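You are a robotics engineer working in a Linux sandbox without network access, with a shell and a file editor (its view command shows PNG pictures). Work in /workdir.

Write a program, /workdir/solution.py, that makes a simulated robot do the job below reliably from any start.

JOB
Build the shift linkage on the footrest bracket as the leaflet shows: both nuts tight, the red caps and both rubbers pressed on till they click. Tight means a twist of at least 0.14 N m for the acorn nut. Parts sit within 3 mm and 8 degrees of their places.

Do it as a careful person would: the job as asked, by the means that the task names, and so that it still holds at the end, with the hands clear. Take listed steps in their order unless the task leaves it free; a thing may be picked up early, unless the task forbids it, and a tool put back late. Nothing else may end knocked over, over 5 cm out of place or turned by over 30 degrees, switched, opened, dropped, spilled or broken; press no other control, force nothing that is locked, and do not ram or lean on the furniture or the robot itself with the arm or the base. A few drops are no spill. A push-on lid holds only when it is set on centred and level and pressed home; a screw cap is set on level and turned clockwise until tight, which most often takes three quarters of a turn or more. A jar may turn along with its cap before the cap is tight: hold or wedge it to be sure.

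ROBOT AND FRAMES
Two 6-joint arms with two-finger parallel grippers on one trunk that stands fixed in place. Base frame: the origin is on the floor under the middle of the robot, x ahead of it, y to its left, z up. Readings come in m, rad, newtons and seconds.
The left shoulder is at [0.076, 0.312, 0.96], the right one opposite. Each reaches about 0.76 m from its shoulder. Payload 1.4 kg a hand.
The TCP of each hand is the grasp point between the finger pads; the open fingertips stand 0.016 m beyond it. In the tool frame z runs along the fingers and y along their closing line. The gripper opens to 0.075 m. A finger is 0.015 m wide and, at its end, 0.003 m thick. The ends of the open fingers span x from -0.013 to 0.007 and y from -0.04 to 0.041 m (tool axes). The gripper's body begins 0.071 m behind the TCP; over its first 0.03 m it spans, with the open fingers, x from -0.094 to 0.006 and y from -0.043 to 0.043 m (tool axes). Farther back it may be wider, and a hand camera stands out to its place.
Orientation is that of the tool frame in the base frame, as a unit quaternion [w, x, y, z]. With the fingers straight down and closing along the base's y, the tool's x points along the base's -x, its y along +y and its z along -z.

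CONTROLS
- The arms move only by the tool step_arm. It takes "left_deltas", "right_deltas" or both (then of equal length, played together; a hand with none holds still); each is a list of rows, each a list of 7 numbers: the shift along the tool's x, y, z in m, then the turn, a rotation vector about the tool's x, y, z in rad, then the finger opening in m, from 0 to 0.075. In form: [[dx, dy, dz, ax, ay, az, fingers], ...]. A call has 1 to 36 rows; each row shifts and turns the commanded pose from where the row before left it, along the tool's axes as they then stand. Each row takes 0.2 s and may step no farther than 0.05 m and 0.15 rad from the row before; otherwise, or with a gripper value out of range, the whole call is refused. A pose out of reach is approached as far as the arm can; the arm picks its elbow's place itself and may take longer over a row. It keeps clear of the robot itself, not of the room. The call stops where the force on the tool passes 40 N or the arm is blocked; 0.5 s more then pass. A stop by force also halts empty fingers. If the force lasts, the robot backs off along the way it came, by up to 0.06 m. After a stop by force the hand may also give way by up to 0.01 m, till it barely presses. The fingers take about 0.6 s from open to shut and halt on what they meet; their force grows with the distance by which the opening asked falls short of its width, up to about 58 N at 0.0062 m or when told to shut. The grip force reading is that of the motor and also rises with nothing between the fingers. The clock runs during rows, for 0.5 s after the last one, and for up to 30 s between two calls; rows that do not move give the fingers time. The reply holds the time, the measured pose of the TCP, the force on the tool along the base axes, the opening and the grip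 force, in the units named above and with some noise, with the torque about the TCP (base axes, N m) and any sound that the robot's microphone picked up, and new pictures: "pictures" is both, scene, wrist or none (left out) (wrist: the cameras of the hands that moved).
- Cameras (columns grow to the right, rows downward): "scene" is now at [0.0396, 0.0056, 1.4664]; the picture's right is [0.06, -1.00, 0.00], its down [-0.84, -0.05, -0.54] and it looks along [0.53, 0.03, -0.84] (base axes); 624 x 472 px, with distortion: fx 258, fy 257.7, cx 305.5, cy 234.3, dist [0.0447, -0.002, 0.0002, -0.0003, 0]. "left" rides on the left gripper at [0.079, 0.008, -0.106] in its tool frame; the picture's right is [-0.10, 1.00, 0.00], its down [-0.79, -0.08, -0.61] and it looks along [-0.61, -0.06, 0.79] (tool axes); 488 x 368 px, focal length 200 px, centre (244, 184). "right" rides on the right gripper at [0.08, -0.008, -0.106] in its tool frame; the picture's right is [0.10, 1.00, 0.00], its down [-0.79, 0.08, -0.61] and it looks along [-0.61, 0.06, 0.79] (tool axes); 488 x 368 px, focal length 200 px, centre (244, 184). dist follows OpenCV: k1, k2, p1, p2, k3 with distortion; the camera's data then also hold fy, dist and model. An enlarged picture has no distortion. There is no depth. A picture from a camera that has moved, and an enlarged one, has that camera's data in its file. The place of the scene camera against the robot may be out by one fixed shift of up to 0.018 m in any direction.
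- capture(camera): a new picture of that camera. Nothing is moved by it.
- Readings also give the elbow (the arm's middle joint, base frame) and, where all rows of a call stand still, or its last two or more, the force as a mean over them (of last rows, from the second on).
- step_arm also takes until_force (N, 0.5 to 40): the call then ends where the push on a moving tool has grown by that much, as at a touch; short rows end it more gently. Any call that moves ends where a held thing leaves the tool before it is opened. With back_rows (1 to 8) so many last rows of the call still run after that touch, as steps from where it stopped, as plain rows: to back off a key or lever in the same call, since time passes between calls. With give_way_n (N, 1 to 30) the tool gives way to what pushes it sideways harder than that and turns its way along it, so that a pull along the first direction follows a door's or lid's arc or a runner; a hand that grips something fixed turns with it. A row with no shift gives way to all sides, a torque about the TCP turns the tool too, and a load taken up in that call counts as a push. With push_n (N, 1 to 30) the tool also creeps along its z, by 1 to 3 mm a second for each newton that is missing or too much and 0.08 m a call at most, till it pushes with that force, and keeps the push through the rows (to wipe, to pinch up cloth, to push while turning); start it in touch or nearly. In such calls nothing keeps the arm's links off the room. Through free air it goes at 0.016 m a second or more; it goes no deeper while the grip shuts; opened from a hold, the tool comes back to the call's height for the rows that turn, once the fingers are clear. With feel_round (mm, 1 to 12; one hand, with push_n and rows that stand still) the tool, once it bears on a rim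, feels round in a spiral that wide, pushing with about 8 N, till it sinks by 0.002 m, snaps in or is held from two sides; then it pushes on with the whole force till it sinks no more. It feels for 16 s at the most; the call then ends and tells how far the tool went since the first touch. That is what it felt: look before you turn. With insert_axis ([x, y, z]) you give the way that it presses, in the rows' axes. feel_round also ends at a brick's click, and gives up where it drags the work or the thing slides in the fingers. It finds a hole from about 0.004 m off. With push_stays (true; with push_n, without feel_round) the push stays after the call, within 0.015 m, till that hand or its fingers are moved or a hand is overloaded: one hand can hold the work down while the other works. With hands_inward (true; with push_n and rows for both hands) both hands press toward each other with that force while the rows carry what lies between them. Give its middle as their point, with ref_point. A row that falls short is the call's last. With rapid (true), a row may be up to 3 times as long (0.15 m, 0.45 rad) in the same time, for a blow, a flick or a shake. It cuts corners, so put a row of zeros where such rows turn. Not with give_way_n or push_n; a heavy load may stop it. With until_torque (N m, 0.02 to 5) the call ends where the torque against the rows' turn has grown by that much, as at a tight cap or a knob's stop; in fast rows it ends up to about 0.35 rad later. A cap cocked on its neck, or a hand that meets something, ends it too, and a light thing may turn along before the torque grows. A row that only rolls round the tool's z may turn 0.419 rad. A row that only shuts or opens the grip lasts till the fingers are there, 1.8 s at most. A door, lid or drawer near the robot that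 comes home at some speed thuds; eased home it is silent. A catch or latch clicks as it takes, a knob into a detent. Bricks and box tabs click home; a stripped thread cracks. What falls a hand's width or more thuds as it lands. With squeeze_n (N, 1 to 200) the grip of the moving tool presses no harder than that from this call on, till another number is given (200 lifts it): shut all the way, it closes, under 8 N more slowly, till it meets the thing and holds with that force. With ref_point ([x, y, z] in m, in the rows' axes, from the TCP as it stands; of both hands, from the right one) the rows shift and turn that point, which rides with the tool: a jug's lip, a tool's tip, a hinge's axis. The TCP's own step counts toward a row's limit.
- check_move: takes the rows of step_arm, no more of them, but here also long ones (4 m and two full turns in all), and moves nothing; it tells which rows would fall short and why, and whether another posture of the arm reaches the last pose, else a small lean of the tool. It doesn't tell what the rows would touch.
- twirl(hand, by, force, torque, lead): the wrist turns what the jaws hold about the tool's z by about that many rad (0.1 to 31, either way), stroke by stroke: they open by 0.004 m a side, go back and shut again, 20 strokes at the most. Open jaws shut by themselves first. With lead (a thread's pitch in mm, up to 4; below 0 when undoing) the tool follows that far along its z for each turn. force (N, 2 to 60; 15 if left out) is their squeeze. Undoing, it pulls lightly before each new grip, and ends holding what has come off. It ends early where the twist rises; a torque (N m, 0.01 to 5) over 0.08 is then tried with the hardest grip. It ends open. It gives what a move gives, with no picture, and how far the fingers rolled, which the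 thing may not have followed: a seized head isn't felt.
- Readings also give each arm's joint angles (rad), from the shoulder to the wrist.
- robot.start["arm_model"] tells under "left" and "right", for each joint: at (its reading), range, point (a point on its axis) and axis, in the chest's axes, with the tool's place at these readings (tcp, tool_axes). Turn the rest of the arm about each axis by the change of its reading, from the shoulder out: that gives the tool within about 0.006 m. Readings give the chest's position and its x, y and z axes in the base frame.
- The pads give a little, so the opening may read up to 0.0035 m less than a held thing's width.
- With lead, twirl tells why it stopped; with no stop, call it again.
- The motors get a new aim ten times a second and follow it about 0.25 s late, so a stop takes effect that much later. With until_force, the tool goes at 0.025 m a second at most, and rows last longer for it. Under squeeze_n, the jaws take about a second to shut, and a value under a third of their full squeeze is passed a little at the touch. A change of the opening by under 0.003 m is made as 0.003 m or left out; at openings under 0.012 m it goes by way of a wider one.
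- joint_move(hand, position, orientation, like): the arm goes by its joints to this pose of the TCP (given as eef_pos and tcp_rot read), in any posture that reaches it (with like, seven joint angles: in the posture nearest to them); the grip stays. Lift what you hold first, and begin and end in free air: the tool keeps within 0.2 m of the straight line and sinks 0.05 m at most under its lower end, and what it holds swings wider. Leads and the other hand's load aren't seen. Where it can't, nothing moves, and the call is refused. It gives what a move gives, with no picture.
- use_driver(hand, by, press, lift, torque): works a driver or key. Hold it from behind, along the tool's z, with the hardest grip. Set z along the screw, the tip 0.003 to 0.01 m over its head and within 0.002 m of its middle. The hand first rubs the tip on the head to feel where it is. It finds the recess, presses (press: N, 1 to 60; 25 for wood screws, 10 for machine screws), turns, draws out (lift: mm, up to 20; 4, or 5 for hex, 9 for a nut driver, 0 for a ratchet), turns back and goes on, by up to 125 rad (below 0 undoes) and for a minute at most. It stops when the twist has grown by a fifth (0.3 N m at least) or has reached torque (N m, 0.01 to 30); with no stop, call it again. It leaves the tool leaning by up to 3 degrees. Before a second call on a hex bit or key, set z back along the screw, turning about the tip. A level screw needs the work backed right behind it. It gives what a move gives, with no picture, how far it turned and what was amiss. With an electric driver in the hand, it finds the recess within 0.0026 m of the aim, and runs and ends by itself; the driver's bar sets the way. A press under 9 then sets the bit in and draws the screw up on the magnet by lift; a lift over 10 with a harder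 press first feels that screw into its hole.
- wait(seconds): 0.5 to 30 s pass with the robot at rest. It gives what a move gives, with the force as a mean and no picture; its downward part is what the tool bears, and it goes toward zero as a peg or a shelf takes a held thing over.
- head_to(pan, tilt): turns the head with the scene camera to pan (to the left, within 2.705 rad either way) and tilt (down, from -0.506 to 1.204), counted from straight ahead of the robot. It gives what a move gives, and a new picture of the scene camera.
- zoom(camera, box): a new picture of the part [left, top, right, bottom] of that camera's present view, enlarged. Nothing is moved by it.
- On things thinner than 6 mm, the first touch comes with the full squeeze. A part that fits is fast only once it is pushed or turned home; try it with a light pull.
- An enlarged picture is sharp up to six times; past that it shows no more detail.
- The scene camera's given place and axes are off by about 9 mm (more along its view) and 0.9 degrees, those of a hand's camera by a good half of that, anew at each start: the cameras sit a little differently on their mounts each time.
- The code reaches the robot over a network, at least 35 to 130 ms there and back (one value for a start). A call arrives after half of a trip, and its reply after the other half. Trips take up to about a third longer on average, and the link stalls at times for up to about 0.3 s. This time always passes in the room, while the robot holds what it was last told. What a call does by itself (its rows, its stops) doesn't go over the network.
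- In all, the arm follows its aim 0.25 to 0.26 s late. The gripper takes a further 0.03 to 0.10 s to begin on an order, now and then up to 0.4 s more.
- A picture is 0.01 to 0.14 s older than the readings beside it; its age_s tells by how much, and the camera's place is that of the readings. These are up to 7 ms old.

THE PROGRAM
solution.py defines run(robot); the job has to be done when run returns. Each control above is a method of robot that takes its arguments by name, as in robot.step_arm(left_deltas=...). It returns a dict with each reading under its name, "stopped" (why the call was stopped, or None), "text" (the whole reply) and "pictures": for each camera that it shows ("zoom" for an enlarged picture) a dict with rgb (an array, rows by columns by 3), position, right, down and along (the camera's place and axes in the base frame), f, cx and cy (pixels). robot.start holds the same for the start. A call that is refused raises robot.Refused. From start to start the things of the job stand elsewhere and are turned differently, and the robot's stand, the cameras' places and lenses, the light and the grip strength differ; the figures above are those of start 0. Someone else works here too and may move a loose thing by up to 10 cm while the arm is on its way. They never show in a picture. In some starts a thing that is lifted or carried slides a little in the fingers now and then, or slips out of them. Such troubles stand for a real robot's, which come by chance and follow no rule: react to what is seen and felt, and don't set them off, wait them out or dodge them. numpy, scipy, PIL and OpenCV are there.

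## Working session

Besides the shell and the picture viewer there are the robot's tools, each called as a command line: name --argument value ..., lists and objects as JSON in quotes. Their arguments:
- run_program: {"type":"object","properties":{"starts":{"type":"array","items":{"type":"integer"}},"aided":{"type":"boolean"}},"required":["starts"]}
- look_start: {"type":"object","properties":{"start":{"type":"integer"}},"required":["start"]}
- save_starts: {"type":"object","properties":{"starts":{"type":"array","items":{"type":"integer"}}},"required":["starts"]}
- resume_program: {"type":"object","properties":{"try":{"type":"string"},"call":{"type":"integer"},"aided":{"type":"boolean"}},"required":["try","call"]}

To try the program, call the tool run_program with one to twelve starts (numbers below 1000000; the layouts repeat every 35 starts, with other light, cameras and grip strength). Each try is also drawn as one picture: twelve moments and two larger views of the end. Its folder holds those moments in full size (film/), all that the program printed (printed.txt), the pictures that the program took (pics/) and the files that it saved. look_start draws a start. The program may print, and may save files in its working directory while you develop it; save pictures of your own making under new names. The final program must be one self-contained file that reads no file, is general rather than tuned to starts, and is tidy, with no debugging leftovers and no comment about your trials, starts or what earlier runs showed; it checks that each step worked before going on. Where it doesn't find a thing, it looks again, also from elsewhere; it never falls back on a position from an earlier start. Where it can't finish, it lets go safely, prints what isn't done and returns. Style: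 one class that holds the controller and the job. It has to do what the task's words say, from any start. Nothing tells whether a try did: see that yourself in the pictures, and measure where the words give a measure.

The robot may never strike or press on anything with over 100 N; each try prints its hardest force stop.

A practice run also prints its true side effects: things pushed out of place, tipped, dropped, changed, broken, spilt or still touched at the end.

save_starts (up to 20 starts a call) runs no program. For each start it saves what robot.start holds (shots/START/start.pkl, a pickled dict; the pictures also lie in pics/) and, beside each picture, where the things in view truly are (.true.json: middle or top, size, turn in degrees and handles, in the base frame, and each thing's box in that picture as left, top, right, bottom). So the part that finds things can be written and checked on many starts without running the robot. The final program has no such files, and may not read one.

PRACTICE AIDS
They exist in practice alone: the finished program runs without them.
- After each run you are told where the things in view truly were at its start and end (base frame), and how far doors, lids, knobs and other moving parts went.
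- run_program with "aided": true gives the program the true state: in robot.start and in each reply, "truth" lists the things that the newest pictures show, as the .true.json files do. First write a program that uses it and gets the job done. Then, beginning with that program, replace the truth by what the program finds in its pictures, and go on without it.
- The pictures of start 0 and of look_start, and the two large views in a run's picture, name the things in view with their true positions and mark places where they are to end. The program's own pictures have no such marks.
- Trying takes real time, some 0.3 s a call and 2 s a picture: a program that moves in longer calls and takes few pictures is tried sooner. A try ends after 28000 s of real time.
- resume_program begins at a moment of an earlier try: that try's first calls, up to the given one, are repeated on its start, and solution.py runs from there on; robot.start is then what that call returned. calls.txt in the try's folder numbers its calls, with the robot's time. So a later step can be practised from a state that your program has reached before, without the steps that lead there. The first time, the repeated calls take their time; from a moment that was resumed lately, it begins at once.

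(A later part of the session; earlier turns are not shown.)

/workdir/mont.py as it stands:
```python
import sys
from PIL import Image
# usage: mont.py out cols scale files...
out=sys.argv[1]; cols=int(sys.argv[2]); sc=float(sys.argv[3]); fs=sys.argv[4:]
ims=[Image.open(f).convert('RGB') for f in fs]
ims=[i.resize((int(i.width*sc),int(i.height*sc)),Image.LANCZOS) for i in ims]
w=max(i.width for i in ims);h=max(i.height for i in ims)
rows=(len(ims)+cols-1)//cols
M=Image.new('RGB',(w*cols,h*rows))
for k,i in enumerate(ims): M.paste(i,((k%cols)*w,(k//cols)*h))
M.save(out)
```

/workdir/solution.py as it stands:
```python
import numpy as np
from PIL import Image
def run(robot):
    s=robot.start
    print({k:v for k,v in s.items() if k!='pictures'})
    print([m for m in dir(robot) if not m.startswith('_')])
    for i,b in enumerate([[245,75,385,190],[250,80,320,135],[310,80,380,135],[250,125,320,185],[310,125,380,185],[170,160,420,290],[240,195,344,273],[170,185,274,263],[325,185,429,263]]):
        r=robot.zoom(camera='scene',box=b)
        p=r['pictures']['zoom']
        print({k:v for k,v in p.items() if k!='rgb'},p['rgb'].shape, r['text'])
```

View /workdir/tmp/a.png

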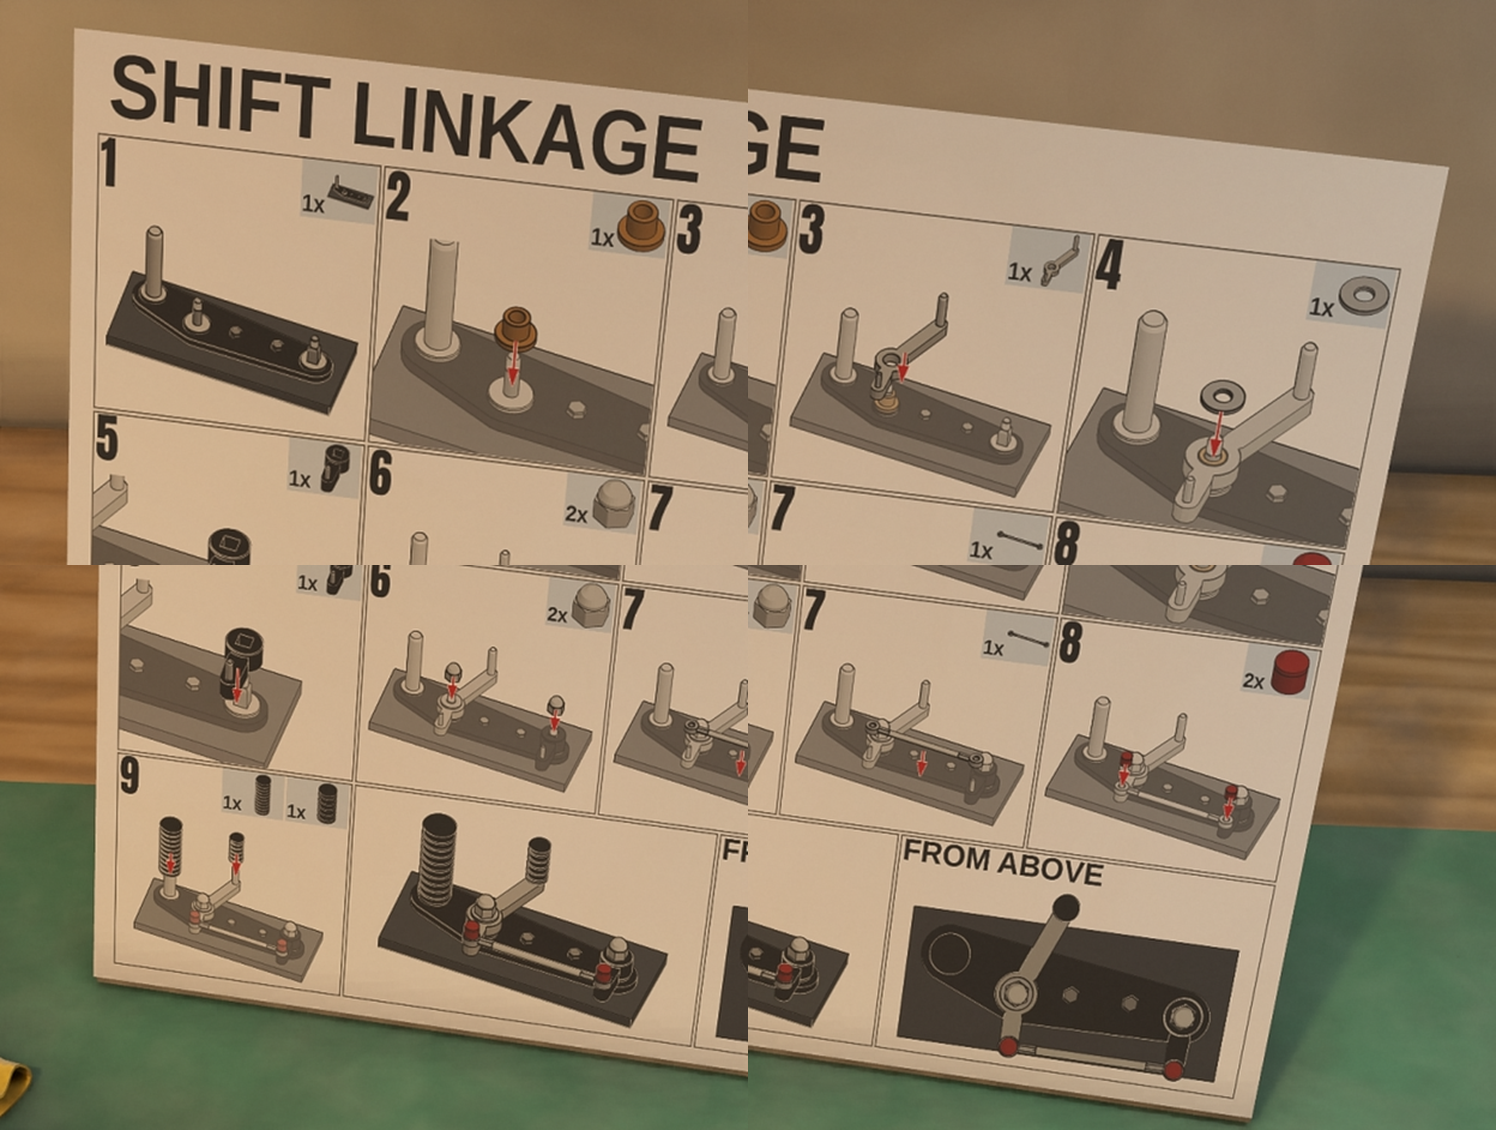

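View /workdir/tmp/b.png

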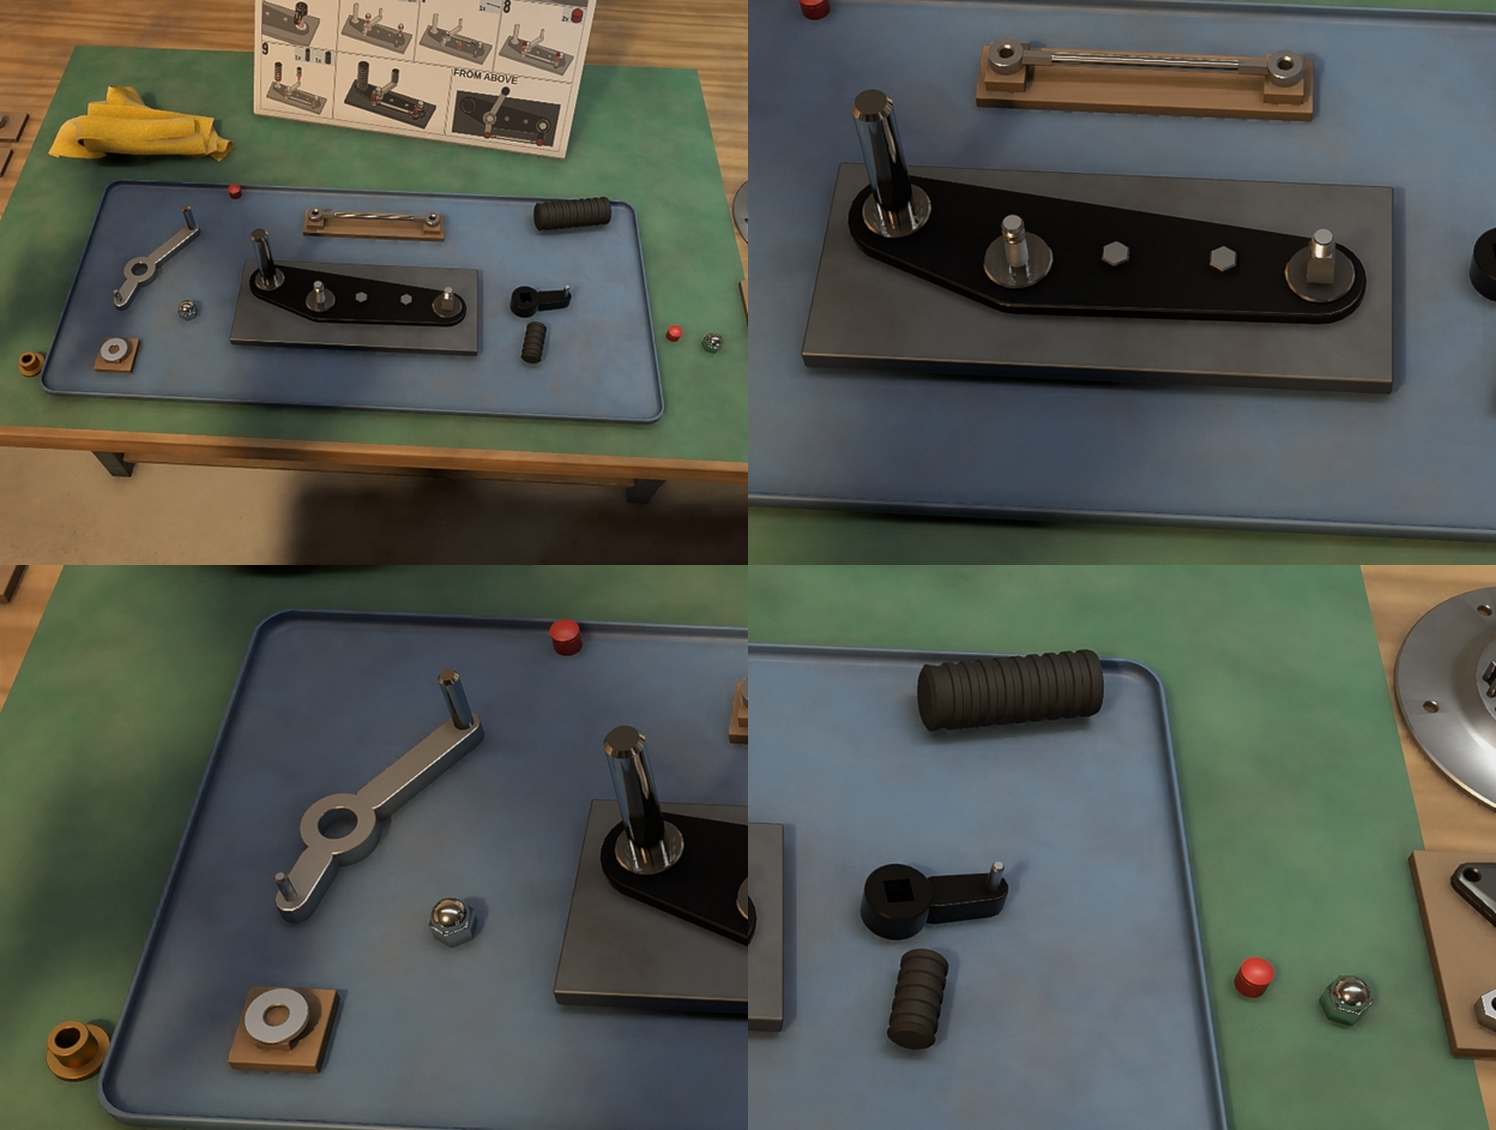

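```bash
cd /workdir; python3 - <<'E'
import json,pickle,numpy as np
from PIL import Image
fs=[]
for s in range(20):
    d=pickle.load(open(f'shots/{s}/start.pkl','rb'))
    p=d['pictures']['scene']
    Image.fromarray(p['rgb']).save(f'tmp/s{s}.png')
    seen={}
    for c in ['scene','left','right']:
        for t in json.load(open(f'shots/{s}/pics/000_{c}.true.json'))['things']:
            seen[(t['name'],tuple(t['centre']))]=t
    print('---',s,p['rgb'].shape,p['f'],np.round(p['position'],3),d['head pan, tilt'], d['left_eef_pos'],d['right_eef_pos'],d['chest position'], d['pictures']['left']['rgb'].shape, d['pictures']['left']['f'])
    print('; '.join(f"{k[0]} {t['centre']} y{t['yaw']} t{t['tilt']}" for k,t in seen.items() if k[0] not in ('lock spring','adjuster nut','release parts board','outer release ramp','washer rest')))
E
python3 mont.py tmp/a.png 3 1 tmp/s{1,2,3,4,5,6,7,8,9}.png
```

```text
--- 0 (472, 624, 3) 258.0 [0.04  0.006 1.466] [0.065, 1.005] [0.2563, 0.4718, 0.9935] [0.2687, -0.4536, 1.0141] [0.0001, 0.0002, 0.9601] (368, 488, 3) 200.3
pivot bushing [0.426, 0.427, 0.748] y52.0 t0; shift lever [0.562, 0.321, 0.768] y-105.0 t0; thrust washer [0.44, 0.335, 0.759] y-90.0 t0; shift arm [0.533, -0.126, 0.76] y9.0 t0; shift rod [0.635, 0.07, 0.764] y-90.0 t0; acorn nut [0.5, 0.27, 0.753] y-90.0 t0; acorn nut [0.492, -0.315, 0.749] y164.0 t0; rod retaining cap [0.678, 0.247, 0.751] y144.0 t0; rod retaining cap [0.502, -0.274, 0.747] y4.0 t0; small toe rubber [0.476, -0.116, 0.754] y-101.0 t90; large foot peg rubber [0.657, -0.168, 0.76] y-170.0 t90
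--- 1 (472, 624, 3) 300.7 [0.036 0.013 1.464] [0.152, 1.04] [0.3048, 0.1333, 1.0062] [0.3126, -0.1192, 0.9679] [0.0001, 0.0001, 0.96] (368, 488, 3) 200.3
pivot bushing [0.385, 0.429, 0.748] y31.0 t0; shift lever [0.462, 0.321, 0.768] y-105.0 t0; thrust washer [0.34, 0.335, 0.759] y-90.0 t0; shift arm [0.438, -0.101, 0.76] y99.0 t0; shift rod [0.535, 0.07, 0.764] y-90.0 t0; acorn nut [0.421, 0.25, 0.753] y61.0 t0; acorn nut [0.354, -0.307, 0.749] y111.0 t0; rod retaining cap [0.54, 0.25, 0.751] y-90.0 t0; rod retaining cap [0.446, -0.184, 0.751] y149.0 t0; small toe rubber [0.61, -0.109, 0.75] y-8.0 t90; large foot peg rubber [0.48, -0.228, 0.76] y95.0 t90; footrest bracket [0.415, 0.08, 0.797] y-90.0 t0; blue job tray [0.44, 0.08, 0.746] y-90.0 t0; rod rest [0.535, 0.07, 0.752] y-90.0 t0
--- 2 (472, 624, 3) 255.1 [0.03  0.029 1.462] [0.363, 1.059] [0.2934, 0.1598, 1.0302] [0.2837, -0.4306, 0.9643] [-0.0001, -0.0001, 0.9602] (368, 488, 3) 200.3
pivot bushing [0.41, 0.48, 0.748] y34.0 t0; shift lever [0.512, 0.371, 0.768] y-105.0 t0; thrust washer [0.39, 0.385, 0.759] y-90.0 t0; shift arm [0.46, -0.073, 0.76] y-131.0 t0; shift rod [0.585, 0.12, 0.764] y-90.0 t0; acorn nut [0.453, 0.299, 0.753] y12.0 t0; acorn nut [0.562, -0.264, 0.749] y126.0 t0; rod retaining cap [0.628, 0.307, 0.751] y-15.0 t0; rod retaining cap [0.561, -0.186, 0.751] y-73.0 t0; small toe rubber [0.53, -0.089, 0.754] y40.0 t90; large foot peg rubber [0.613, -0.129, 0.76] y-2.0 t90; inner release ramp [0.497, -0.356, 0.752] y65.0 t0
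--- 3 (472, 624, 3) 259.6 [0.038 0.003 1.464] [0.033, 1.028] [0.3008, 0.145, 0.968] [0.3046, -0.135, 0.968] [-0.0001, 0.0, 0.9601] (368, 488, 3) 200.3
pivot bushing [0.38, 0.39, 0.752] y-152.0 t0; shift lever [0.533, 0.316, 0.768] y-176.0 t0; thrust washer [0.39, 0.335, 0.759] y-90.0 t0; shift arm [0.599, -0.133, 0.76] y180.0 t0; shift rod [0.585, 0.07, 0.764] y-90.0 t0; acorn nut [0.434, 0.247, 0.753] y-19.0 t0; acorn nut [0.576, -0.227, 0.753] y144.0 t0; rod retaining cap [0.627, 0.343, 0.751] y-151.0 t0; rod retaining cap [0.519, -0.185, 0.751] y166.0 t0; small toe rubber [0.49, -0.09, 0.754] y-126.0 t90; large foot peg rubber [0.396, -0.315, 0.756] y-83.0 t90; footrest bracket [0.465, 0.08, 0.797] y-90.0 t0; blue job tray [0.49, 0.08, 0.746] y-90.0 t0; rod rest [0.585, 0.07, 0.752] y-90.0 t0
--- 4 (472, 624, 3) 232.3 [0.052 0.016 1.482] [0.168, 0.841] [0.2621, 0.4652, 0.9663] [0.2649, -0.4628, 0.9999] [0.0001, 0.0001, 0.96] (368, 488, 3) 200.3
pivot bushing [0.412, 0.253, 0.752] y-70.0 t0; shift lever [0.576, 0.347, 0.768] y-98.0 t0; thrust washer [0.44, 0.335, 0.759] y-90.0 t0; shift arm [0.534, -0.153, 0.76] y113.0 t0; shift rod [0.635, 0.07, 0.764] y-90.0 t0; acorn nut [0.541, 0.251, 0.753] y63.0 t0; acorn nut [0.398, -0.266, 0.749] y-85.0 t0; rod retaining cap [0.554, -0.238, 0.751] y-89.0 t0; small toe rubber [0.413, -0.139, 0.754] y-178.0 t90; large foot peg rubber [0.609, -0.21, 0.76] y83.0 t90; inner release ramp [0.547, -0.406, 0.752] y65.0 t0
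--- 5 (472, 624, 3) 303.9 [0.033 0.012 1.461] [0.147, 1.072] [0.2282, 0.4981, 0.9669] [0.3205, -0.0922, 0.9678] [0.0001, -0.0001, 0.96] (368, 488, 3) 200.3
pivot bushing [0.409, 0.476, 0.748] y2.0 t0; shift lever [0.462, 0.371, 0.768] y-105.0 t0; thrust washer [0.34, 0.385, 0.759] y-90.0 t0; shift arm [0.333, -0.084, 0.76] y102.0 t0; shift rod [0.535, 0.12, 0.764] y-90.0 t0; acorn nut [0.4, 0.32, 0.753] y-90.0 t0; acorn nut [0.55, -0.111, 0.753] y-20.0 t0; rod retaining cap [0.571, 0.356, 0.751] y1.0 t0; rod retaining cap [0.322, -0.17, 0.751] y-105.0 t0; small toe rubber [0.47, -0.054, 0.754] y-82.0 t90; large foot peg rubber [0.557, -0.242, 0.756] y90.0 t90; footrest bracket [0.415, 0.13, 0.797] y-90.0 t0; blue job tray [0.44, 0.13, 0.746] y-90.0 t0; inner release ramp [0.447, -0.356, 0.752] y65.0 t0
--- 6 (472, 624, 3) 296.8 [ 5.100e-02 -1.000e-03  1.479e+00] [-0.009, 0.871] [0.2726, 0.4497, 0.9671] [0.3355, -0.2074, 0.968] [-0.0001, -0.0001, 0.96] (368, 488, 3) 200.3
pivot bushing [0.444, 0.342, 0.752] y-16.0 t0; shift lever [0.562, 0.271, 0.768] y-105.0 t0; thrust washer [0.44, 0.285, 0.759] y-90.0 t0; shift arm [0.483, -0.159, 0.76] y1.0 t0; shift rod [0.635, 0.02, 0.764] y-90.0 t0; acorn nut [0.475, 0.192, 0.753] y123.0 t0; acorn nut [0.461, -0.317, 0.749] y-27.0 t0; rod retaining cap [0.704, 0.196, 0.747] y-164.0 t0; rod retaining cap [0.515, -0.343, 0.747] y-32.0 t0; small toe rubber [0.663, -0.154, 0.754] y122.0 t90; large foot peg rubber [0.645, -0.252, 0.76] y-30.0 t90; footrest bracket [0.515, 0.03, 0.797] y-90.0 t0; blue job tray [0.54, 0.03, 0.746] y-90.0 t0; inner release ramp [0.547, -0.456, 0.752] y65.0 t0
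--- 7 (472, 624, 3) 261.4 [0.036 0.006 1.463] [0.075, 1.04] [0.3018, 0.1434, 1.0162] [0.3107, -0.1217, 0.9955] [0.0001, 0.0, 0.9599] (368, 488, 3) 200.3
pivot bushing [0.34, 0.27, 0.752] y-90.0 t0; shift lever [0.49, 0.349, 0.768] y-96.0 t0; thrust washer [0.34, 0.335, 0.759] y-90.0 t0; shift arm [0.353, -0.128, 0.76] y-65.0 t0; shift rod [0.535, 0.07, 0.764] y-90.0 t0; acorn nut [0.416, 0.253, 0.753] y-90.0 t0; acorn nut [0.433, -0.297, 0.749] y165.0 t0; rod retaining cap [0.525, 0.242, 0.751] y-63.0 t0; rod retaining cap [0.343, -0.269, 0.747] y175.0 t0; small toe rubber [0.428, -0.102, 0.754] y13.0 t90; large foot peg rubber [0.524, -0.205, 0.76] y62.0 t90; footrest bracket [0.415, 0.08, 0.797] y-90.0 t0; blue job tray [0.44, 0.08, 0.746] y-90.0 t0; rod rest [0.535, 0.07, 0.752] y-90.0 t0
--- 8 (472, 624, 3) 264.0 [0.041 0.    1.467] [0.003, 0.998] [0.3184, 0.1025, 0.9678] [0.2627, -0.464, 0.9671] [-0.0, -0.0, 0.96] (368, 488, 3) 200.3
pivot bushing [0.44, 0.27, 0.752] y-90.0 t0; shift lever [0.545, 0.379, 0.768] y-53.0 t0; thrust washer [0.44, 0.335, 0.759] y-90.0 t0; shift arm [0.432, -0.132, 0.76] y124.0 t0; shift rod [0.635, 0.07, 0.764] y-90.0 t0; acorn nut [0.541, -0.194, 0.753] y120.0 t0; rod retaining cap [0.64, 0.25, 0.751] y-90.0 t0; rod retaining cap [0.444, -0.266, 0.747] y-89.0 t0; small toe rubber [0.542, -0.136, 0.754] y93.0 t90; large foot peg rubber [0.533, -0.303, 0.756] y107.0 t90; footrest bracket [0.515, 0.08, 0.797] y-90.0 t0; blue job tray [0.54, 0.08, 0.746] y-90.0 t0
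--- 9 (472, 624, 3) 274.4 [0.049 0.007 1.476] [0.075, 0.897] [0.2763, 0.4397, 0.9654] [0.3598, -0.2123, 0.9677] [-0.0, -0.0001, 0.9599] (368, 488, 3) 200.3
pivot bushing [0.433, 0.198, 0.752] y26.0 t0; shift lever [0.578, 0.293, 0.768] y-138.0 t0; thrust washer [0.44, 0.285, 0.759] y-90.0 t0; shift arm [0.501, -0.169, 0.76] y-98.0 t0; shift rod [0.635, 0.02, 0.764] y-90.0 t0; acorn nut [0.564, 0.192, 0.753] y114.0 t0; acorn nut [0.661, -0.251, 0.753] y68.0 t0; rod retaining cap [0.702, 0.225, 0.747] y-159.0 t0; rod retaining cap [0.401, -0.309, 0.747] y-136.0 t0; small toe rubber [0.636, -0.153, 0.754] y-173.0 t90; large foot peg rubber [0.474, -0.343, 0.756] y106.0 t90; footrest bracket [0.515, 0.03, 0.797] y-90.0 t0; blue job tray [0.54, 0.03, 0.746] y-90.0 t0; inner release ramp [0.547, -0.456, 0.752] y65.0 t0
--- 10 (472, 624, 3) 260.8 [0.022 0.016 1.454] [0.23, 1.171] [0.2996, 0.1497, 0.968] [0.2733, -0.4469, 1.0204] [-0.0001, 0.0, 0.96] (368, 488, 3) 200.3
pivot bushing [0.496, 0.425, 0.748] y123.0 t0; shift lever [0.512, 0.321, 0.768] y-105.0 t0; thrust washer [0.39, 0.335, 0.759] y-90.0 t0; shift arm [0.384, -0.112, 0.76] y-98.0 t0; shift rod [0.585, 0.07, 0.764] y-90.0 t0; acorn nut [0.426, 0.243, 0.753] y-101.0 t0; acorn nut [0.423, -0.316, 0.749] y74.0 t0; rod retaining cap [0.614, 0.332, 0.751] y25.0 t0; rod retaining cap [0.432, -0.166, 0.751] y-95.0 t0; small toe rubber [0.513, -0.151, 0.754] y126.0 t90; large foot peg rubber [0.568, -0.188, 0.76] y-177.0 t90; footrest bracket [0.465, 0.08, 0.797] y-90.0 t0; blue job tray [0.49, 0.08, 0.746] y-90.0 t0
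--- 11 (472, 624, 3) 284.8 [0.023 0.008 1.453] [0.11, 1.18] [0.2248, 0.504, 0.9663] [0.291, -0.4165, 0.9638] [0.0002, 0.0002, 0.9601] (368, 488, 3) 200.3
pivot bushing [0.531, 0.378, 0.752] y-177.0 t0; shift lever [0.505, 0.477, 0.768] y104.0 t0; thrust washer [0.39, 0.435, 0.759] y-90.0 t0; shift arm [0.477, -0.061, 0.76] y-50.0 t0; shift rod [0.585, 0.17, 0.764] y-90.0 t0; acorn nut [0.473, 0.348, 0.753] y-172.0 t0; acorn nut [0.595, -0.071, 0.753] y-51.0 t0; rod retaining cap [0.617, 0.405, 0.751] y38.0 t0; rod retaining cap [0.614, -0.116, 0.751] y135.0 t0; small toe rubber [0.583, 0.008, 0.754] y87.0 t90; large foot peg rubber [0.412, -0.214, 0.756] y102.0 t90
--- 12 (472, 624, 3) 310.3 [0.032 0.027 1.463] [0.33, 1.044] [0.2502, 0.1125, 1.0207] [0.2796, -0.4378, 0.9863] [-0.0, 0.0, 0.9601] (368, 488, 3) 200.3
pivot bushing [0.325, 0.397, 0.748] y-38.0 t0; shift lever [0.505, 0.411, 0.768] y125.0 t0; thrust washer [0.39, 0.385, 0.759] y-90.0 t0; shift arm [0.497, -0.069, 0.76] y58.0 t0; shift rod [0.585, 0.12, 0.764] y-90.0 t0; acorn nut [0.45, 0.32, 0.753] y-90.0 t0; acorn nut [0.457, -0.257, 0.749] y-7.0 t0; rod retaining cap [0.653, 0.346, 0.747] y-125.0 t0; rod retaining cap [0.512, -0.227, 0.747] y107.0 t0; small toe rubber [0.616, -0.079, 0.755] y141.0 t90; large foot peg rubber [0.479, -0.179, 0.76] y95.0 t90; inner release ramp [0.497, -0.356, 0.752] y65.0 t0
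--- 13 (472, 624, 3) 307.0 [0.035 0.012 1.463] [0.147, 1.047] [0.3093, 0.123, 0.968] [0.2669, -0.4602, 0.9678] [0.0001, 0.0, 0.9598] (368, 488, 3) 200.3
pivot bushing [0.308, 0.259, 0.752] y74.0 t0; shift lever [0.462, 0.321, 0.768] y-105.0 t0; thrust washer [0.34, 0.335, 0.759] y-90.0 t0; shift arm [0.522, -0.095, 0.76] y67.0 t0; shift rod [0.535, 0.07, 0.764] y-90.0 t0; acorn nut [0.4, 0.27, 0.753] y-90.0 t0; acorn nut [0.359, -0.27, 0.749] y172.0 t0; rod retaining cap [0.427, -0.19, 0.751] y154.0 t0; small toe rubber [0.575, -0.156, 0.754] y-176.0 t90; large foot peg rubber [0.568, -0.228, 0.787] y90.0 t0; footrest bracket [0.415, 0.08, 0.797] y-90.0 t0; blue job tray [0.44, 0.08, 0.746] y-90.0 t0
--- 14 (472, 624, 3) 244.4 [0.041 0.01  1.468] [0.11, 0.986] [0.3419, 0.1999, 0.9676] [0.2658, -0.4564, 1.0094] [0.0002, 0.0, 0.96] (368, 488, 3) 200.3
pivot bushing [0.321, 0.287, 0.748] y18.0 t0; shift lever [0.507, 0.377, 0.768] y-70.0 t0; thrust washer [0.39, 0.335, 0.759] y-90.0 t0; shift arm [0.479, -0.139, 0.76] y-92.0 t0; shift rod [0.585, 0.07, 0.764] y-90.0 t0; acorn nut [0.513, 0.246, 0.753] y177.0 t0; acorn nut [0.444, -0.289, 0.749] y-16.0 t0; rod retaining cap [0.626, 0.248, 0.751] y-168.0 t0; rod retaining cap [0.435, -0.187, 0.751] y-128.0 t0; small toe rubber [0.57, -0.11, 0.765] y-90.0 t0; large foot peg rubber [0.574, -0.213, 0.76] y-96.0 t90; footrest bracket [0.465, 0.08, 0.797] y-90.0 t0; blue job tray [0.49, 0.08, 0.746] y-90.0 t0
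--- 15 (472, 624, 3) 234.4 [0.037 0.014 1.465] [0.161, 1.021] [0.2871, 0.4265, 0.9664] [0.2334, -0.4976, 0.9672] [0.0001, 0.0, 0.9601] (368, 488, 3) 200.3
pivot bushing [0.374, 0.183, 0.752] y115.0 t0; shift lever [0.527, 0.252, 0.768] y106.0 t0; thrust washer [0.39, 0.235, 0.759] y-90.0 t0; shift arm [0.374, -0.217, 0.76] y53.0 t0; shift rod [0.585, -0.03, 0.764] y-90.0 t0; acorn nut [0.429, 0.163, 0.753] y-94.0 t0; acorn nut [0.551, -0.335, 0.753] y-17.0 t0; rod retaining cap [0.625, 0.197, 0.751] y-111.0 t0; rod retaining cap [0.59, -0.368, 0.747] y-169.0 t0; small toe rubber [0.522, -0.245, 0.754] y-120.0 t90; large foot peg rubber [0.6, -0.274, 0.76] y166.0 t90; inner release ramp [0.497, -0.506, 0.752] y65.0 t0
--- 16 (472, 624, 3) 256.4 [0.048 0.007 1.476] [0.075, 0.902] [0.2076, 0.5153, 0.9954] [0.2985, -0.3995, 0.9633] [0.0002, 0.0001, 0.9601] (368, 488, 3) 200.3
pivot bushing [0.458, 0.526, 0.748] y-47.0 t0; shift lever [0.512, 0.421, 0.768] y-105.0 t0; thrust washer [0.39, 0.435, 0.759] y-90.0 t0; shift arm [0.403, -0.028, 0.76] y-65.0 t0; shift rod [0.585, 0.17, 0.764] y-90.0 t0; acorn nut [0.447, 0.35, 0.753] y-139.0 t0; acorn nut [0.36, -0.165, 0.749] y-111.0 t0; rod retaining cap [0.655, 0.391, 0.747] y-148.0 t0; small toe rubber [0.532, -0.05, 0.754] y92.0 t90; large foot peg rubber [0.439, -0.097, 0.76] y-106.0 t90; inner release ramp [0.497, -0.306, 0.752] y65.0 t0
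--- 17 (472, 624, 3) 257.4 [0.04  0.005 1.466] [0.056, 1.007] [0.3154, 0.1121, 0.9912] [0.3077, -0.1265, 0.9676] [-0.0002, 0.0, 0.96] (368, 488, 3) 200.3
pivot bushing [0.435, 0.343, 0.752] y-111.0 t0; shift lever [0.57, 0.318, 0.768] y124.0 t0; thrust washer [0.44, 0.285, 0.759] y-90.0 t0; shift arm [0.622, -0.141, 0.76] y10.0 t0; shift rod [0.635, 0.02, 0.764] y-90.0 t0; acorn nut [0.542, 0.192, 0.753] y-107.0 t0; acorn nut [0.507, -0.327, 0.749] y86.0 t0; rod retaining cap [0.415, -0.248, 0.751] y58.0 t0; small toe rubber [0.675, -0.157, 0.754] y-180.0 t90; large foot peg rubber [0.423, -0.329, 0.756] y79.0 t90; footrest bracket [0.515, 0.03, 0.797] y-90.0 t0; blue job tray [0.54, 0.03, 0.746] y-90.0 t0; rod rest [0.635, 0.02, 0.752] y-90.0 t0
--- 18 (472, 624, 3) 298.5 [0.047 0.015 1.475] [0.159, 0.911] [0.3117, 0.1157, 0.9681] [0.269, -0.4582, 0.9663] [-0.0001, 0.0, 0.9599] (368, 488, 3) 200.3
pivot bushing [0.358, 0.393, 0.752] y-36.0 t0; shift lever [0.512, 0.321, 0.768] y-105.0 t0; thrust washer [0.39, 0.335, 0.759] y-90.0 t0; shift arm [0.471, -0.127, 0.76] y-131.0 t0; shift rod [0.585, 0.07, 0.764] y-90.0 t0; acorn nut [0.45, 0.27, 0.753] y-90.0 t0; acorn nut [0.414, -0.315, 0.749] y-144.0 t0; rod retaining cap [0.59, 0.25, 0.751] y-90.0 t0; rod retaining cap [0.548, -0.17, 0.751] y-130.0 t0; small toe rubber [0.621, -0.129, 0.754] y172.0 t90; large foot peg rubber [0.615, -0.282, 0.756] y80.0 t90; footrest bracket [0.465, 0.08, 0.797] y-90.0 t0; blue job tray [0.49, 0.08, 0.746] y-90.0 t0
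--- 19 (472, 624, 3) 315.9 [0.046 0.009 1.474] [0.098, 0.925] [0.2887, 0.4236, 0.9952] [0.316, -0.2363, 0.9994] [-0.0001, -0.0, 0.96] (368, 488, 3) 200.3
pivot bushing [0.39, 0.17, 0.752] y-90.0 t0; shift lever [0.502, 0.262, 0.768] y124.0 t0; thrust washer [0.39, 0.235, 0.759] y-90.0 t0; shift arm [0.477, -0.226, 0.76] y44.0 t0; shift rod [0.585, -0.03, 0.764] y-90.0 t0; acorn nut [0.459, 0.146, 0.753] y48.0 t0; acorn nut [0.58, -0.289, 0.753] y-124.0 t0; rod retaining cap [0.658, 0.192, 0.747] y44.0 t0; rod retaining cap [0.359, -0.36, 0.747] y143.0 t0; small toe rubber [0.376, -0.225, 0.754] y-25.0 t90; large foot peg rubber [0.512, -0.316, 0.76] y88.0 t90; footrest bracket [0.465, -0.02, 0.797] y-90.0 t0; tappet [0.585, 0.476, 0.768] y-90.0 t90; blue job tray [0.49, -0.02, 0.746] y-90.0 t0
```

View /workdir/tmp/a.png

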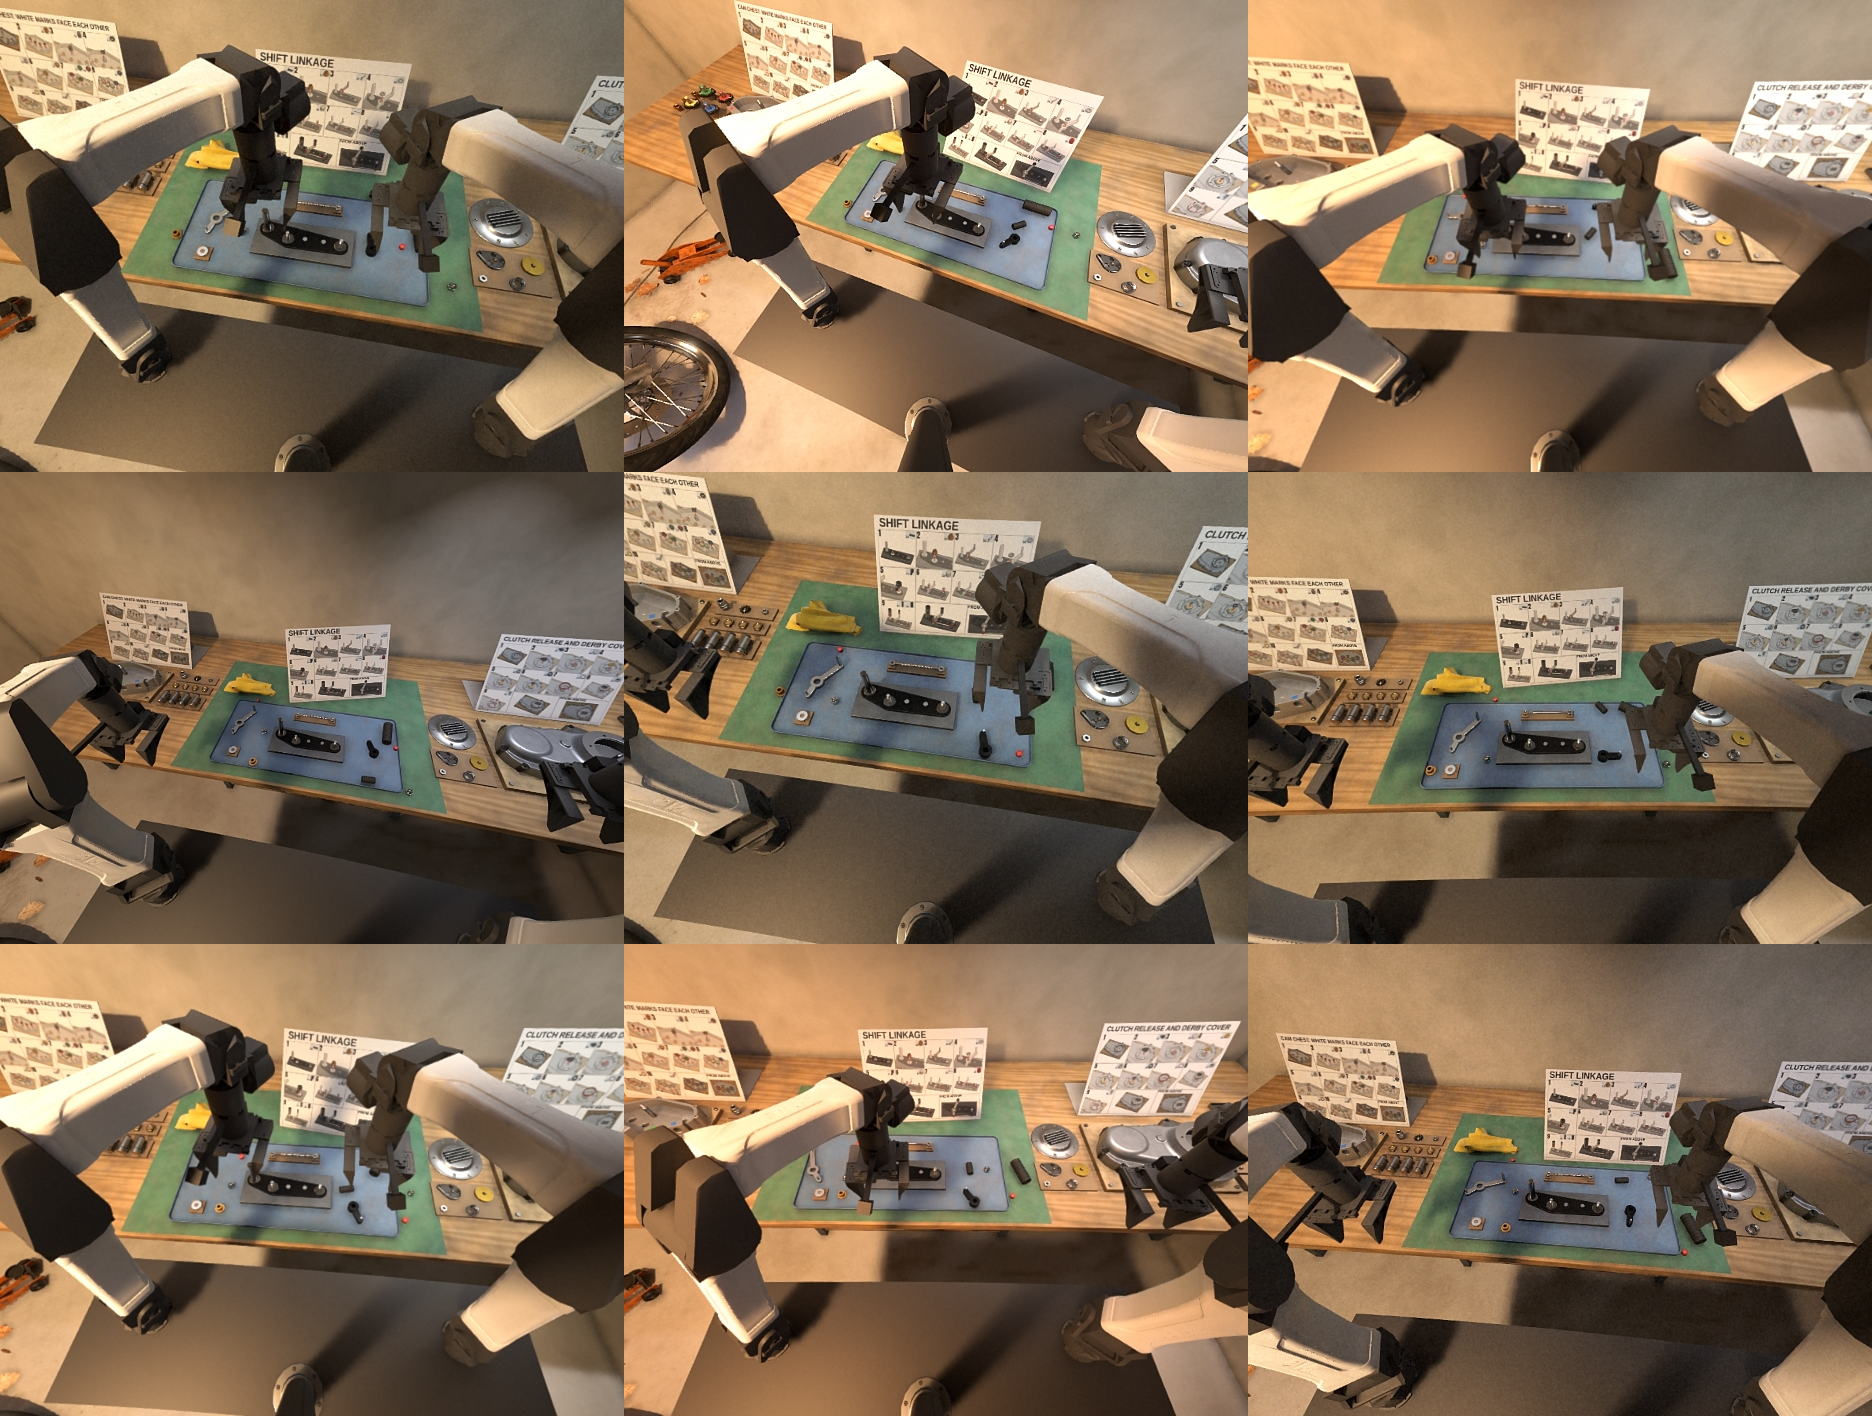

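```bash
cd /workdir; mkdir -p dev; cat > dev/base.py <<'E'
import numpy as np, pickle, time, os
from scipy.spatial.transform import Rotation as Rot
def T_of(p,R):
    T=np.eye(4);T[:3,:3]=R;T[:3,3]=p;return T
def rotv(v): return Rot.from_rotvec(v).as_matrix()
def logR(R): return Rot.from_matrix(R).as_rotvec()
DOWN=np.diag([-1.,1,-1])
def down(yaw=0,tilt=0): return rotv([0,0,yaw])@DOWN@rotv([0,tilt,0])
class Kin:
    def __init__(s,m,chest):
        k=[0,1,3,4,5,6]
        s.at=np.array(m['at'])[k]; s.rng=np.array(m['range'])[k]
        s.pt=np.array(m['point'])[k]+chest; s.ax=np.array(m['axis'])[k]; s.ax/=np.linalg.norm(s.ax,axis=1)[:,None]
        s.T0=T_of(np.array(m['tcp'])+chest,Rot.from_matrix(np.array(m['tool_axes']).T).as_matrix())
    def fk(s,q,jac=False):
        T=np.eye(4);A=[];P=[]
        for a,p,d in zip(s.ax,s.pt,q-s.at):
            A.append(T[:3,:3]@a);P.append(T[:3,:3]@p+T[:3,3])
            R=rotv(a*d);T=T@T_of(p-R@p,R)
        T=T@s.T0
        if not jac: return T
        A=np.array(A);P=np.array(P)
        return T,np.vstack([np.cross(A,T[:3,3]-P).T,A.T])
    def ik(s,T,q):
        q=q.copy()
        for i in range(80):
            C,J=s.fk(q,True)
            e=np.r_[T[:3,3]-C[:3,3],0.3*logR(T[:3,:3]@C[:3,:3].T)]
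            if np.linalg.norm(e)<1e-5:break
            J[3:]*=0.3
            d=np.linalg.solve(J.T@J+1e-4*np.eye(6),J.T@e)
            q=np.clip(q+d*min(1,0.4/np.abs(d).max()),s.rng[:,0],s.rng[:,1])
        return q,np.linalg.norm(e)
class Dev:
    def __init__(s,robot):
        s.robot=robot;s.r=robot.start;s.log=[]
        s.cmd={h:s.pose(h) for h in('left','right')}
        s.w={h:0.075 for h in('left','right')}
        if 'arm_model' in s.r:
            s.kin={h:Kin(s.r['arm_model'][h],np.array(s.r['chest position'])) for h in s.cmd}
        s.log.append(('start',{},robot.start))
    def call(s,name,**kw):
        r=getattr(s.robot,name)(**kw)
        s.r={**s.r,**r}
        s.log.append((name,kw,r,{h:s.cmd[h].copy() for h in s.cmd},{k:v for k,v in s.r.items() if k not in('pictures','text','truth','arm_model')}))
        return r
    def pose(s,h):
        w,x,y,z=s.r[h+'_tcp_rot'];return T_of(s.r[h+'_eef_pos'],Rot.from_quat([x,y,z,w]).as_matrix())
    def q(s,h): return np.array(s.r[h+'_joint angles'])[[0,1,3,4,5,6]]
    def go(s,h,p,R,w=None,v=0.03,a=0.12,hold=0,**kw):
        if w is not None:s.w[h]=w
        C=s.cmd[h];dp=np.array(p)-C[:3,3];dr=logR(C[:3,:3].T@R)
        n=int(max(1,np.ceil(np.linalg.norm(dp)/v),np.ceil(np.linalg.norm(dr)/a)))
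        rows=[];Rk=C[:3,:3]
        for i in range(n):
            rows.append([*(Rk.T@dp/n),*(dr/n),s.w[h]]);Rk=Rk@rotv(dr/n)
        rows+=[[0]*6+[s.w[h]]]*hold
        s.cmd[h]=T_of(p,R)
        for i in range(0,len(rows),36):
            r=s.call('step_arm',**{h+'_deltas':[list(map(float,x)) for x in rows[i:i+36]]},**kw)
            if r['stopped']:print('STOP',r['stopped']);break
        return r
    def err(s,h):
        T=s.pose(h);C=s.cmd[h]
        return np.round(1000*(T[:3,3]-C[:3,3]),1),np.round(np.degrees(logR(T[:3,:3]@C[:3,:3].T)),2)
    def save(s):
        pickle.dump(s.log,open('log.pkl','wb'))
E
cat > dev/e1.py <<'E'
def run(robot):
    d=Dev(robot)
    print(os.getcwd(),os.path.exists('/workdir/dev/base.py'))
    h='left'
    def rep(t): print(t,d.r['time_s'],'err',*d.err(h),'F',d.r[h+'_ft_force'],d.r[h+'_torque'],'q',d.q(h),flush=True)
    t0=time.time()
    r=d.go(h,[0.40,0.25,0.92],down(-0.3));rep('a');print(r['text'])
    d.call('wait',seconds=1);rep('wait')
    d.go(h,[0.40,0.25,0.92],down(-0.3),hold=2);rep('zero')
    for ax in range(3):
        p=np.array([0.40,0.25,0.92])
        for k in [1]*8+[-1]*16+[1]*8:
            p[ax]+=0.001*k
            d.go(h,p,down(-0.3));print(ax,np.round(p,4),d.r[h+'_eef_pos'],*d.err(h),d.r[h+'_ft_force'])
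    print('t',time.time()-t0)
    d.go(h,[0.46,0.13,0.90],down(-0.4,-0.2),pictures='wrist');rep('b')
    d.call('zoom',camera=h,box=[122,60,366,244])
    d.go(h,[0.48,0.12,0.86],down(-0.4,-0.2),pictures='both');rep('c')
    d.call('zoom',camera=h,box=[163,120,325,242])
    d.go(h,[0.48,0.12,0.86],down(-0.4,-0.2),w=0.02,hold=4,pictures='wrist');rep('c')
    d.call('zoom',camera=h,box=[163,120,325,242])
    d.go(h,[0.48,0.12,0.86],down(-0.4,-0.2),w=0.0,hold=4,pictures='wrist');rep('c')
    d.call('zoom',camera=h,box=[163,120,325,242])
    d.call('zoom',camera=h,box=[203,150,285,212])
    print('t',time.time()-t0)
    d.save()
E
cat dev/base.py dev/e1.py > solution.py
```

```text
(no output)
```

run_program --starts '[0]'

```text
start 0: the program ran to its end; ended at 90 s after 108 calls; force stops 0; side effects: none; picture: runs/003_start0/film.png
truly, at the start (base frame, m): pivot bushing middle [0.426, 0.427, 0.748], turned 52.0 degrees; shift lever middle [0.562, 0.321, 0.768], turned -105.0 degrees; thrust washer middle [0.44, 0.335, 0.759], turned -90.0 degrees; shift arm middle [0.533, -0.126, 0.76], turned 9.0 degrees; shift rod middle [0.635, 0.07, 0.764], turned -90.0 degrees; acorn nut middle [0.5, 0.27, 0.753], turned -90.0 degrees; acorn nut middle [0.492, -0.315, 0.749], turned 164.0 degrees; rod retaining cap middle [0.678, 0.247, 0.751], turned 144.0 degrees; rod retaining cap middle [0.502, -0.274, 0.747], turned 4.0 degrees; small toe rubber middle [0.476, -0.116, 0.754], turned -101.0 degrees; large foot peg rubber middle [0.657, -0.168, 0.76], turned -170.0 degrees; lock spring middle [0.487, -0.46, 0.756], turned -90.0 degrees; washer rest middle [0.44, 0.335, 0.751], turned -90.0 degrees; adjuster nut middle [0.486, -0.38, 0.752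], turned -90.0 degrees; release parts board middle [0.523, -0.45, 0.75], turned -90.0 degrees; outer release ramp middle [0.543, -0.505, 0.752], turned -90.0 degrees
truly, at the end (base frame, m): shift lever middle [0.562, 0.321, 0.768], turned -105.0 degrees; thrust washer middle [0.44, 0.335, 0.759], turned -90.0 degrees; shift arm middle [0.533, -0.126, 0.76], turned 9.0 degrees; shift rod middle [0.635, 0.07, 0.764], turned -90.0 degrees; acorn nut middle [0.5, 0.27, 0.753], turned -90.0 degrees; acorn nut middle [0.492, -0.315, 0.749], turned 164.0 degrees; rod retaining cap middle [0.678, 0.247, 0.751], turned 144.0 degrees; rod retaining cap middle [0.502, -0.274, 0.747], turned 4.0 degrees; small toe rubber middle [0.476, -0.116, 0.754], turned -101.0 degrees; large foot peg rubber middle [0.657, -0.168, 0.76], turned -170.0 degrees; footrest bracket middle [0.515, 0.08, 0.797], turned -90.0 degrees; blue job tray middle [0.54, 0.08, 0.746], turned -90.0 degrees; rod rest middle [0.635, 0.07, 0.752], turned -90.0 degrees; washer rest middle [0.44, 0.335, 0.751], turned -90.0 degrees; lock spring middle [0.487, -0.46, 0.756], turned -90.0 degrees; adjuster nut middle [0.486, -0.38, 0.752], turned -90.0 degrees
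1.2] [-0.1   0.13 -0.06] [0.5, -0.3, -0.1]
2 [0.4   0.25  0.922] [0.3991, 0.2494, 0.9224] [-0.9 -0.6  0.4] [-0.1   0.13 -0.06] [1.1, 0.4, 0.5]
2 [0.4   0.25  0.921] [0.3995, 0.2491, 0.9223] [-0.5 -0.9  1.3] [ 0.    0.   -0.06] [0.3, 0.0, 1.0]
2 [0.4  0.25 0.92] [0.3996, 0.249, 0.9212] [-0.4 -1.   1.2] [ 0.    0.   -0.06] [1.4, -0.5, 0.8]
2 [0.4   0.25  0.919] [0.4003, 0.2489, 0.9207] [ 0.3 -1.1  1.7] [-0.03 -0.23 -0.06] [0.8, 0.2, 0.3]
2 [0.4   0.25  0.918] [0.4003, 0.2492, 0.9206] [ 0.3 -0.8  2.6] [-0.02 -0.11 -0.06] [0.9, -0.4, 0.4]
2 [0.4   0.25  0.917] [0.4006, 0.2492, 0.9195] [ 0.6 -0.8  2.5] [-0.05 -0.34 -0.06] [0.6, 0.5, 0.5]
2 [0.4   0.25  0.916] [0.3997, 0.2489, 0.9178] [-0.3 -1.1  1.8] [-0.02 -0.11 -0.06] [-0.9, -0.4, 0.4]
2 [0.4   0.25  0.915] [0.3998, 0.2492, 0.9178] [-0.2 -0.8  2.8] [-0.02 -0.11  0.05] [-0.2, 0.4, -0.4]
2 [0.4   0.25  0.914] [0.4, 0.2494, 0.9164] [ 0.  -0.6  2.4] [-0.03 -0.23  0.05] [0.4, -1.2, 0.3]
2 [0.4   0.25  0.913] [0.4001, 0.2491, 0.9154] [ 0.1 -0.9  2.4] [-0.05 -0.34 -0.06] [0.5, -0.5, 0.3]
2 [0.4   0.25  0.912] [0.4001, 0.2493, 0.9155] [ 0.1 -0.7  3.5] [-0.05 -0.34 -0.06] [-0.3, -0.1, 0.8]
2 [0.4   0.25  0.913] [0.4, 0.2493, 0.9154] [ 0.  -0.7  2.4] [-0.05 -0.34 -0.06] [0.4, 0.0, 0.0]
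2 [0.4   0.25  0.914] [0.4, 0.2492, 0.9156] [ 0.  -0.8  1.6] [-0.05 -0.34 -0.06] [0.0, 0.0, 0.7]
2 [0.4   0.25  0.915] [0.4, 0.2491, 0.9155] [ 0.  -0.9  0.5] [-0.05 -0.34 -0.06] [-0.1, 0.4, 0.4]
2 [0.4   0.25  0.916] [0.3996, 0.2494, 0.9156] [-0.4 -0.6 -0.4] [-0.03 -0.23 -0.06] [0.0, -0.2, -1.0]
2 [0.4   0.25  0.917] [0.3992, 0.2493, 0.9157] [-0.8 -0.7 -1.3] [-0.02 -0.11 -0.06] [-0.6, 0.8, 0.1]
2 [0.4   0.25  0.918] [0.3999, 0.2494, 0.9176] [-0.1 -0.6 -0.4] [-0.02 -0.11 -0.06] [-0.7, 0.7, -0.4]
2 [0.4   0.25  0.919] [0.3995, 0.2494, 0.9178] [-0.5 -0.6 -1.2] [-0.02 -0.11 -0.06] [-1.1, 0.6, -0.9]
2 [0.4  0.25 0.92] [0.3996, 0.2497, 0.9188] [-0.4 -0.3 -1.2] [ 0.    0.   -0.06] [-1.4, -0.2, -0.4]
t 45.78880977630615
b 84.0 err [-1.7  0.5  0.6] [-0.05  0.34 -0.17] F [-3.4, 1.9, -1.6] [0.02, 0.01, -0.03] q [ 0.401  0.644  1.271  1.031  1.567 -0.002]
c 85.2 err [-2.3  0.8  1.2] [-0.04  0.45 -0.06] F [-1.1, 0.2, 0.0] [-0.03, 0.03, 0.02] q [0.403 0.768 1.22  0.96  1.567 0.002]
c 87.5 err [-0.1  0.5  1.3] [-0.01 -0.02 -0.15] F [-1.0, 0.6, -0.7] [0.02, -0.01, 0.0] q [0.403 0.768 1.22  0.951 1.571 0.002]
c 89.4 err [-0.2  0.4  1.3] [-0.14 -0.11 -0.16] F [-0.2, 0.6, -0.3] [0.02, 0.01, 0.0] q [0.403 0.768 1.22  0.951 1.569 0.002]
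t 51.569716930389404
```

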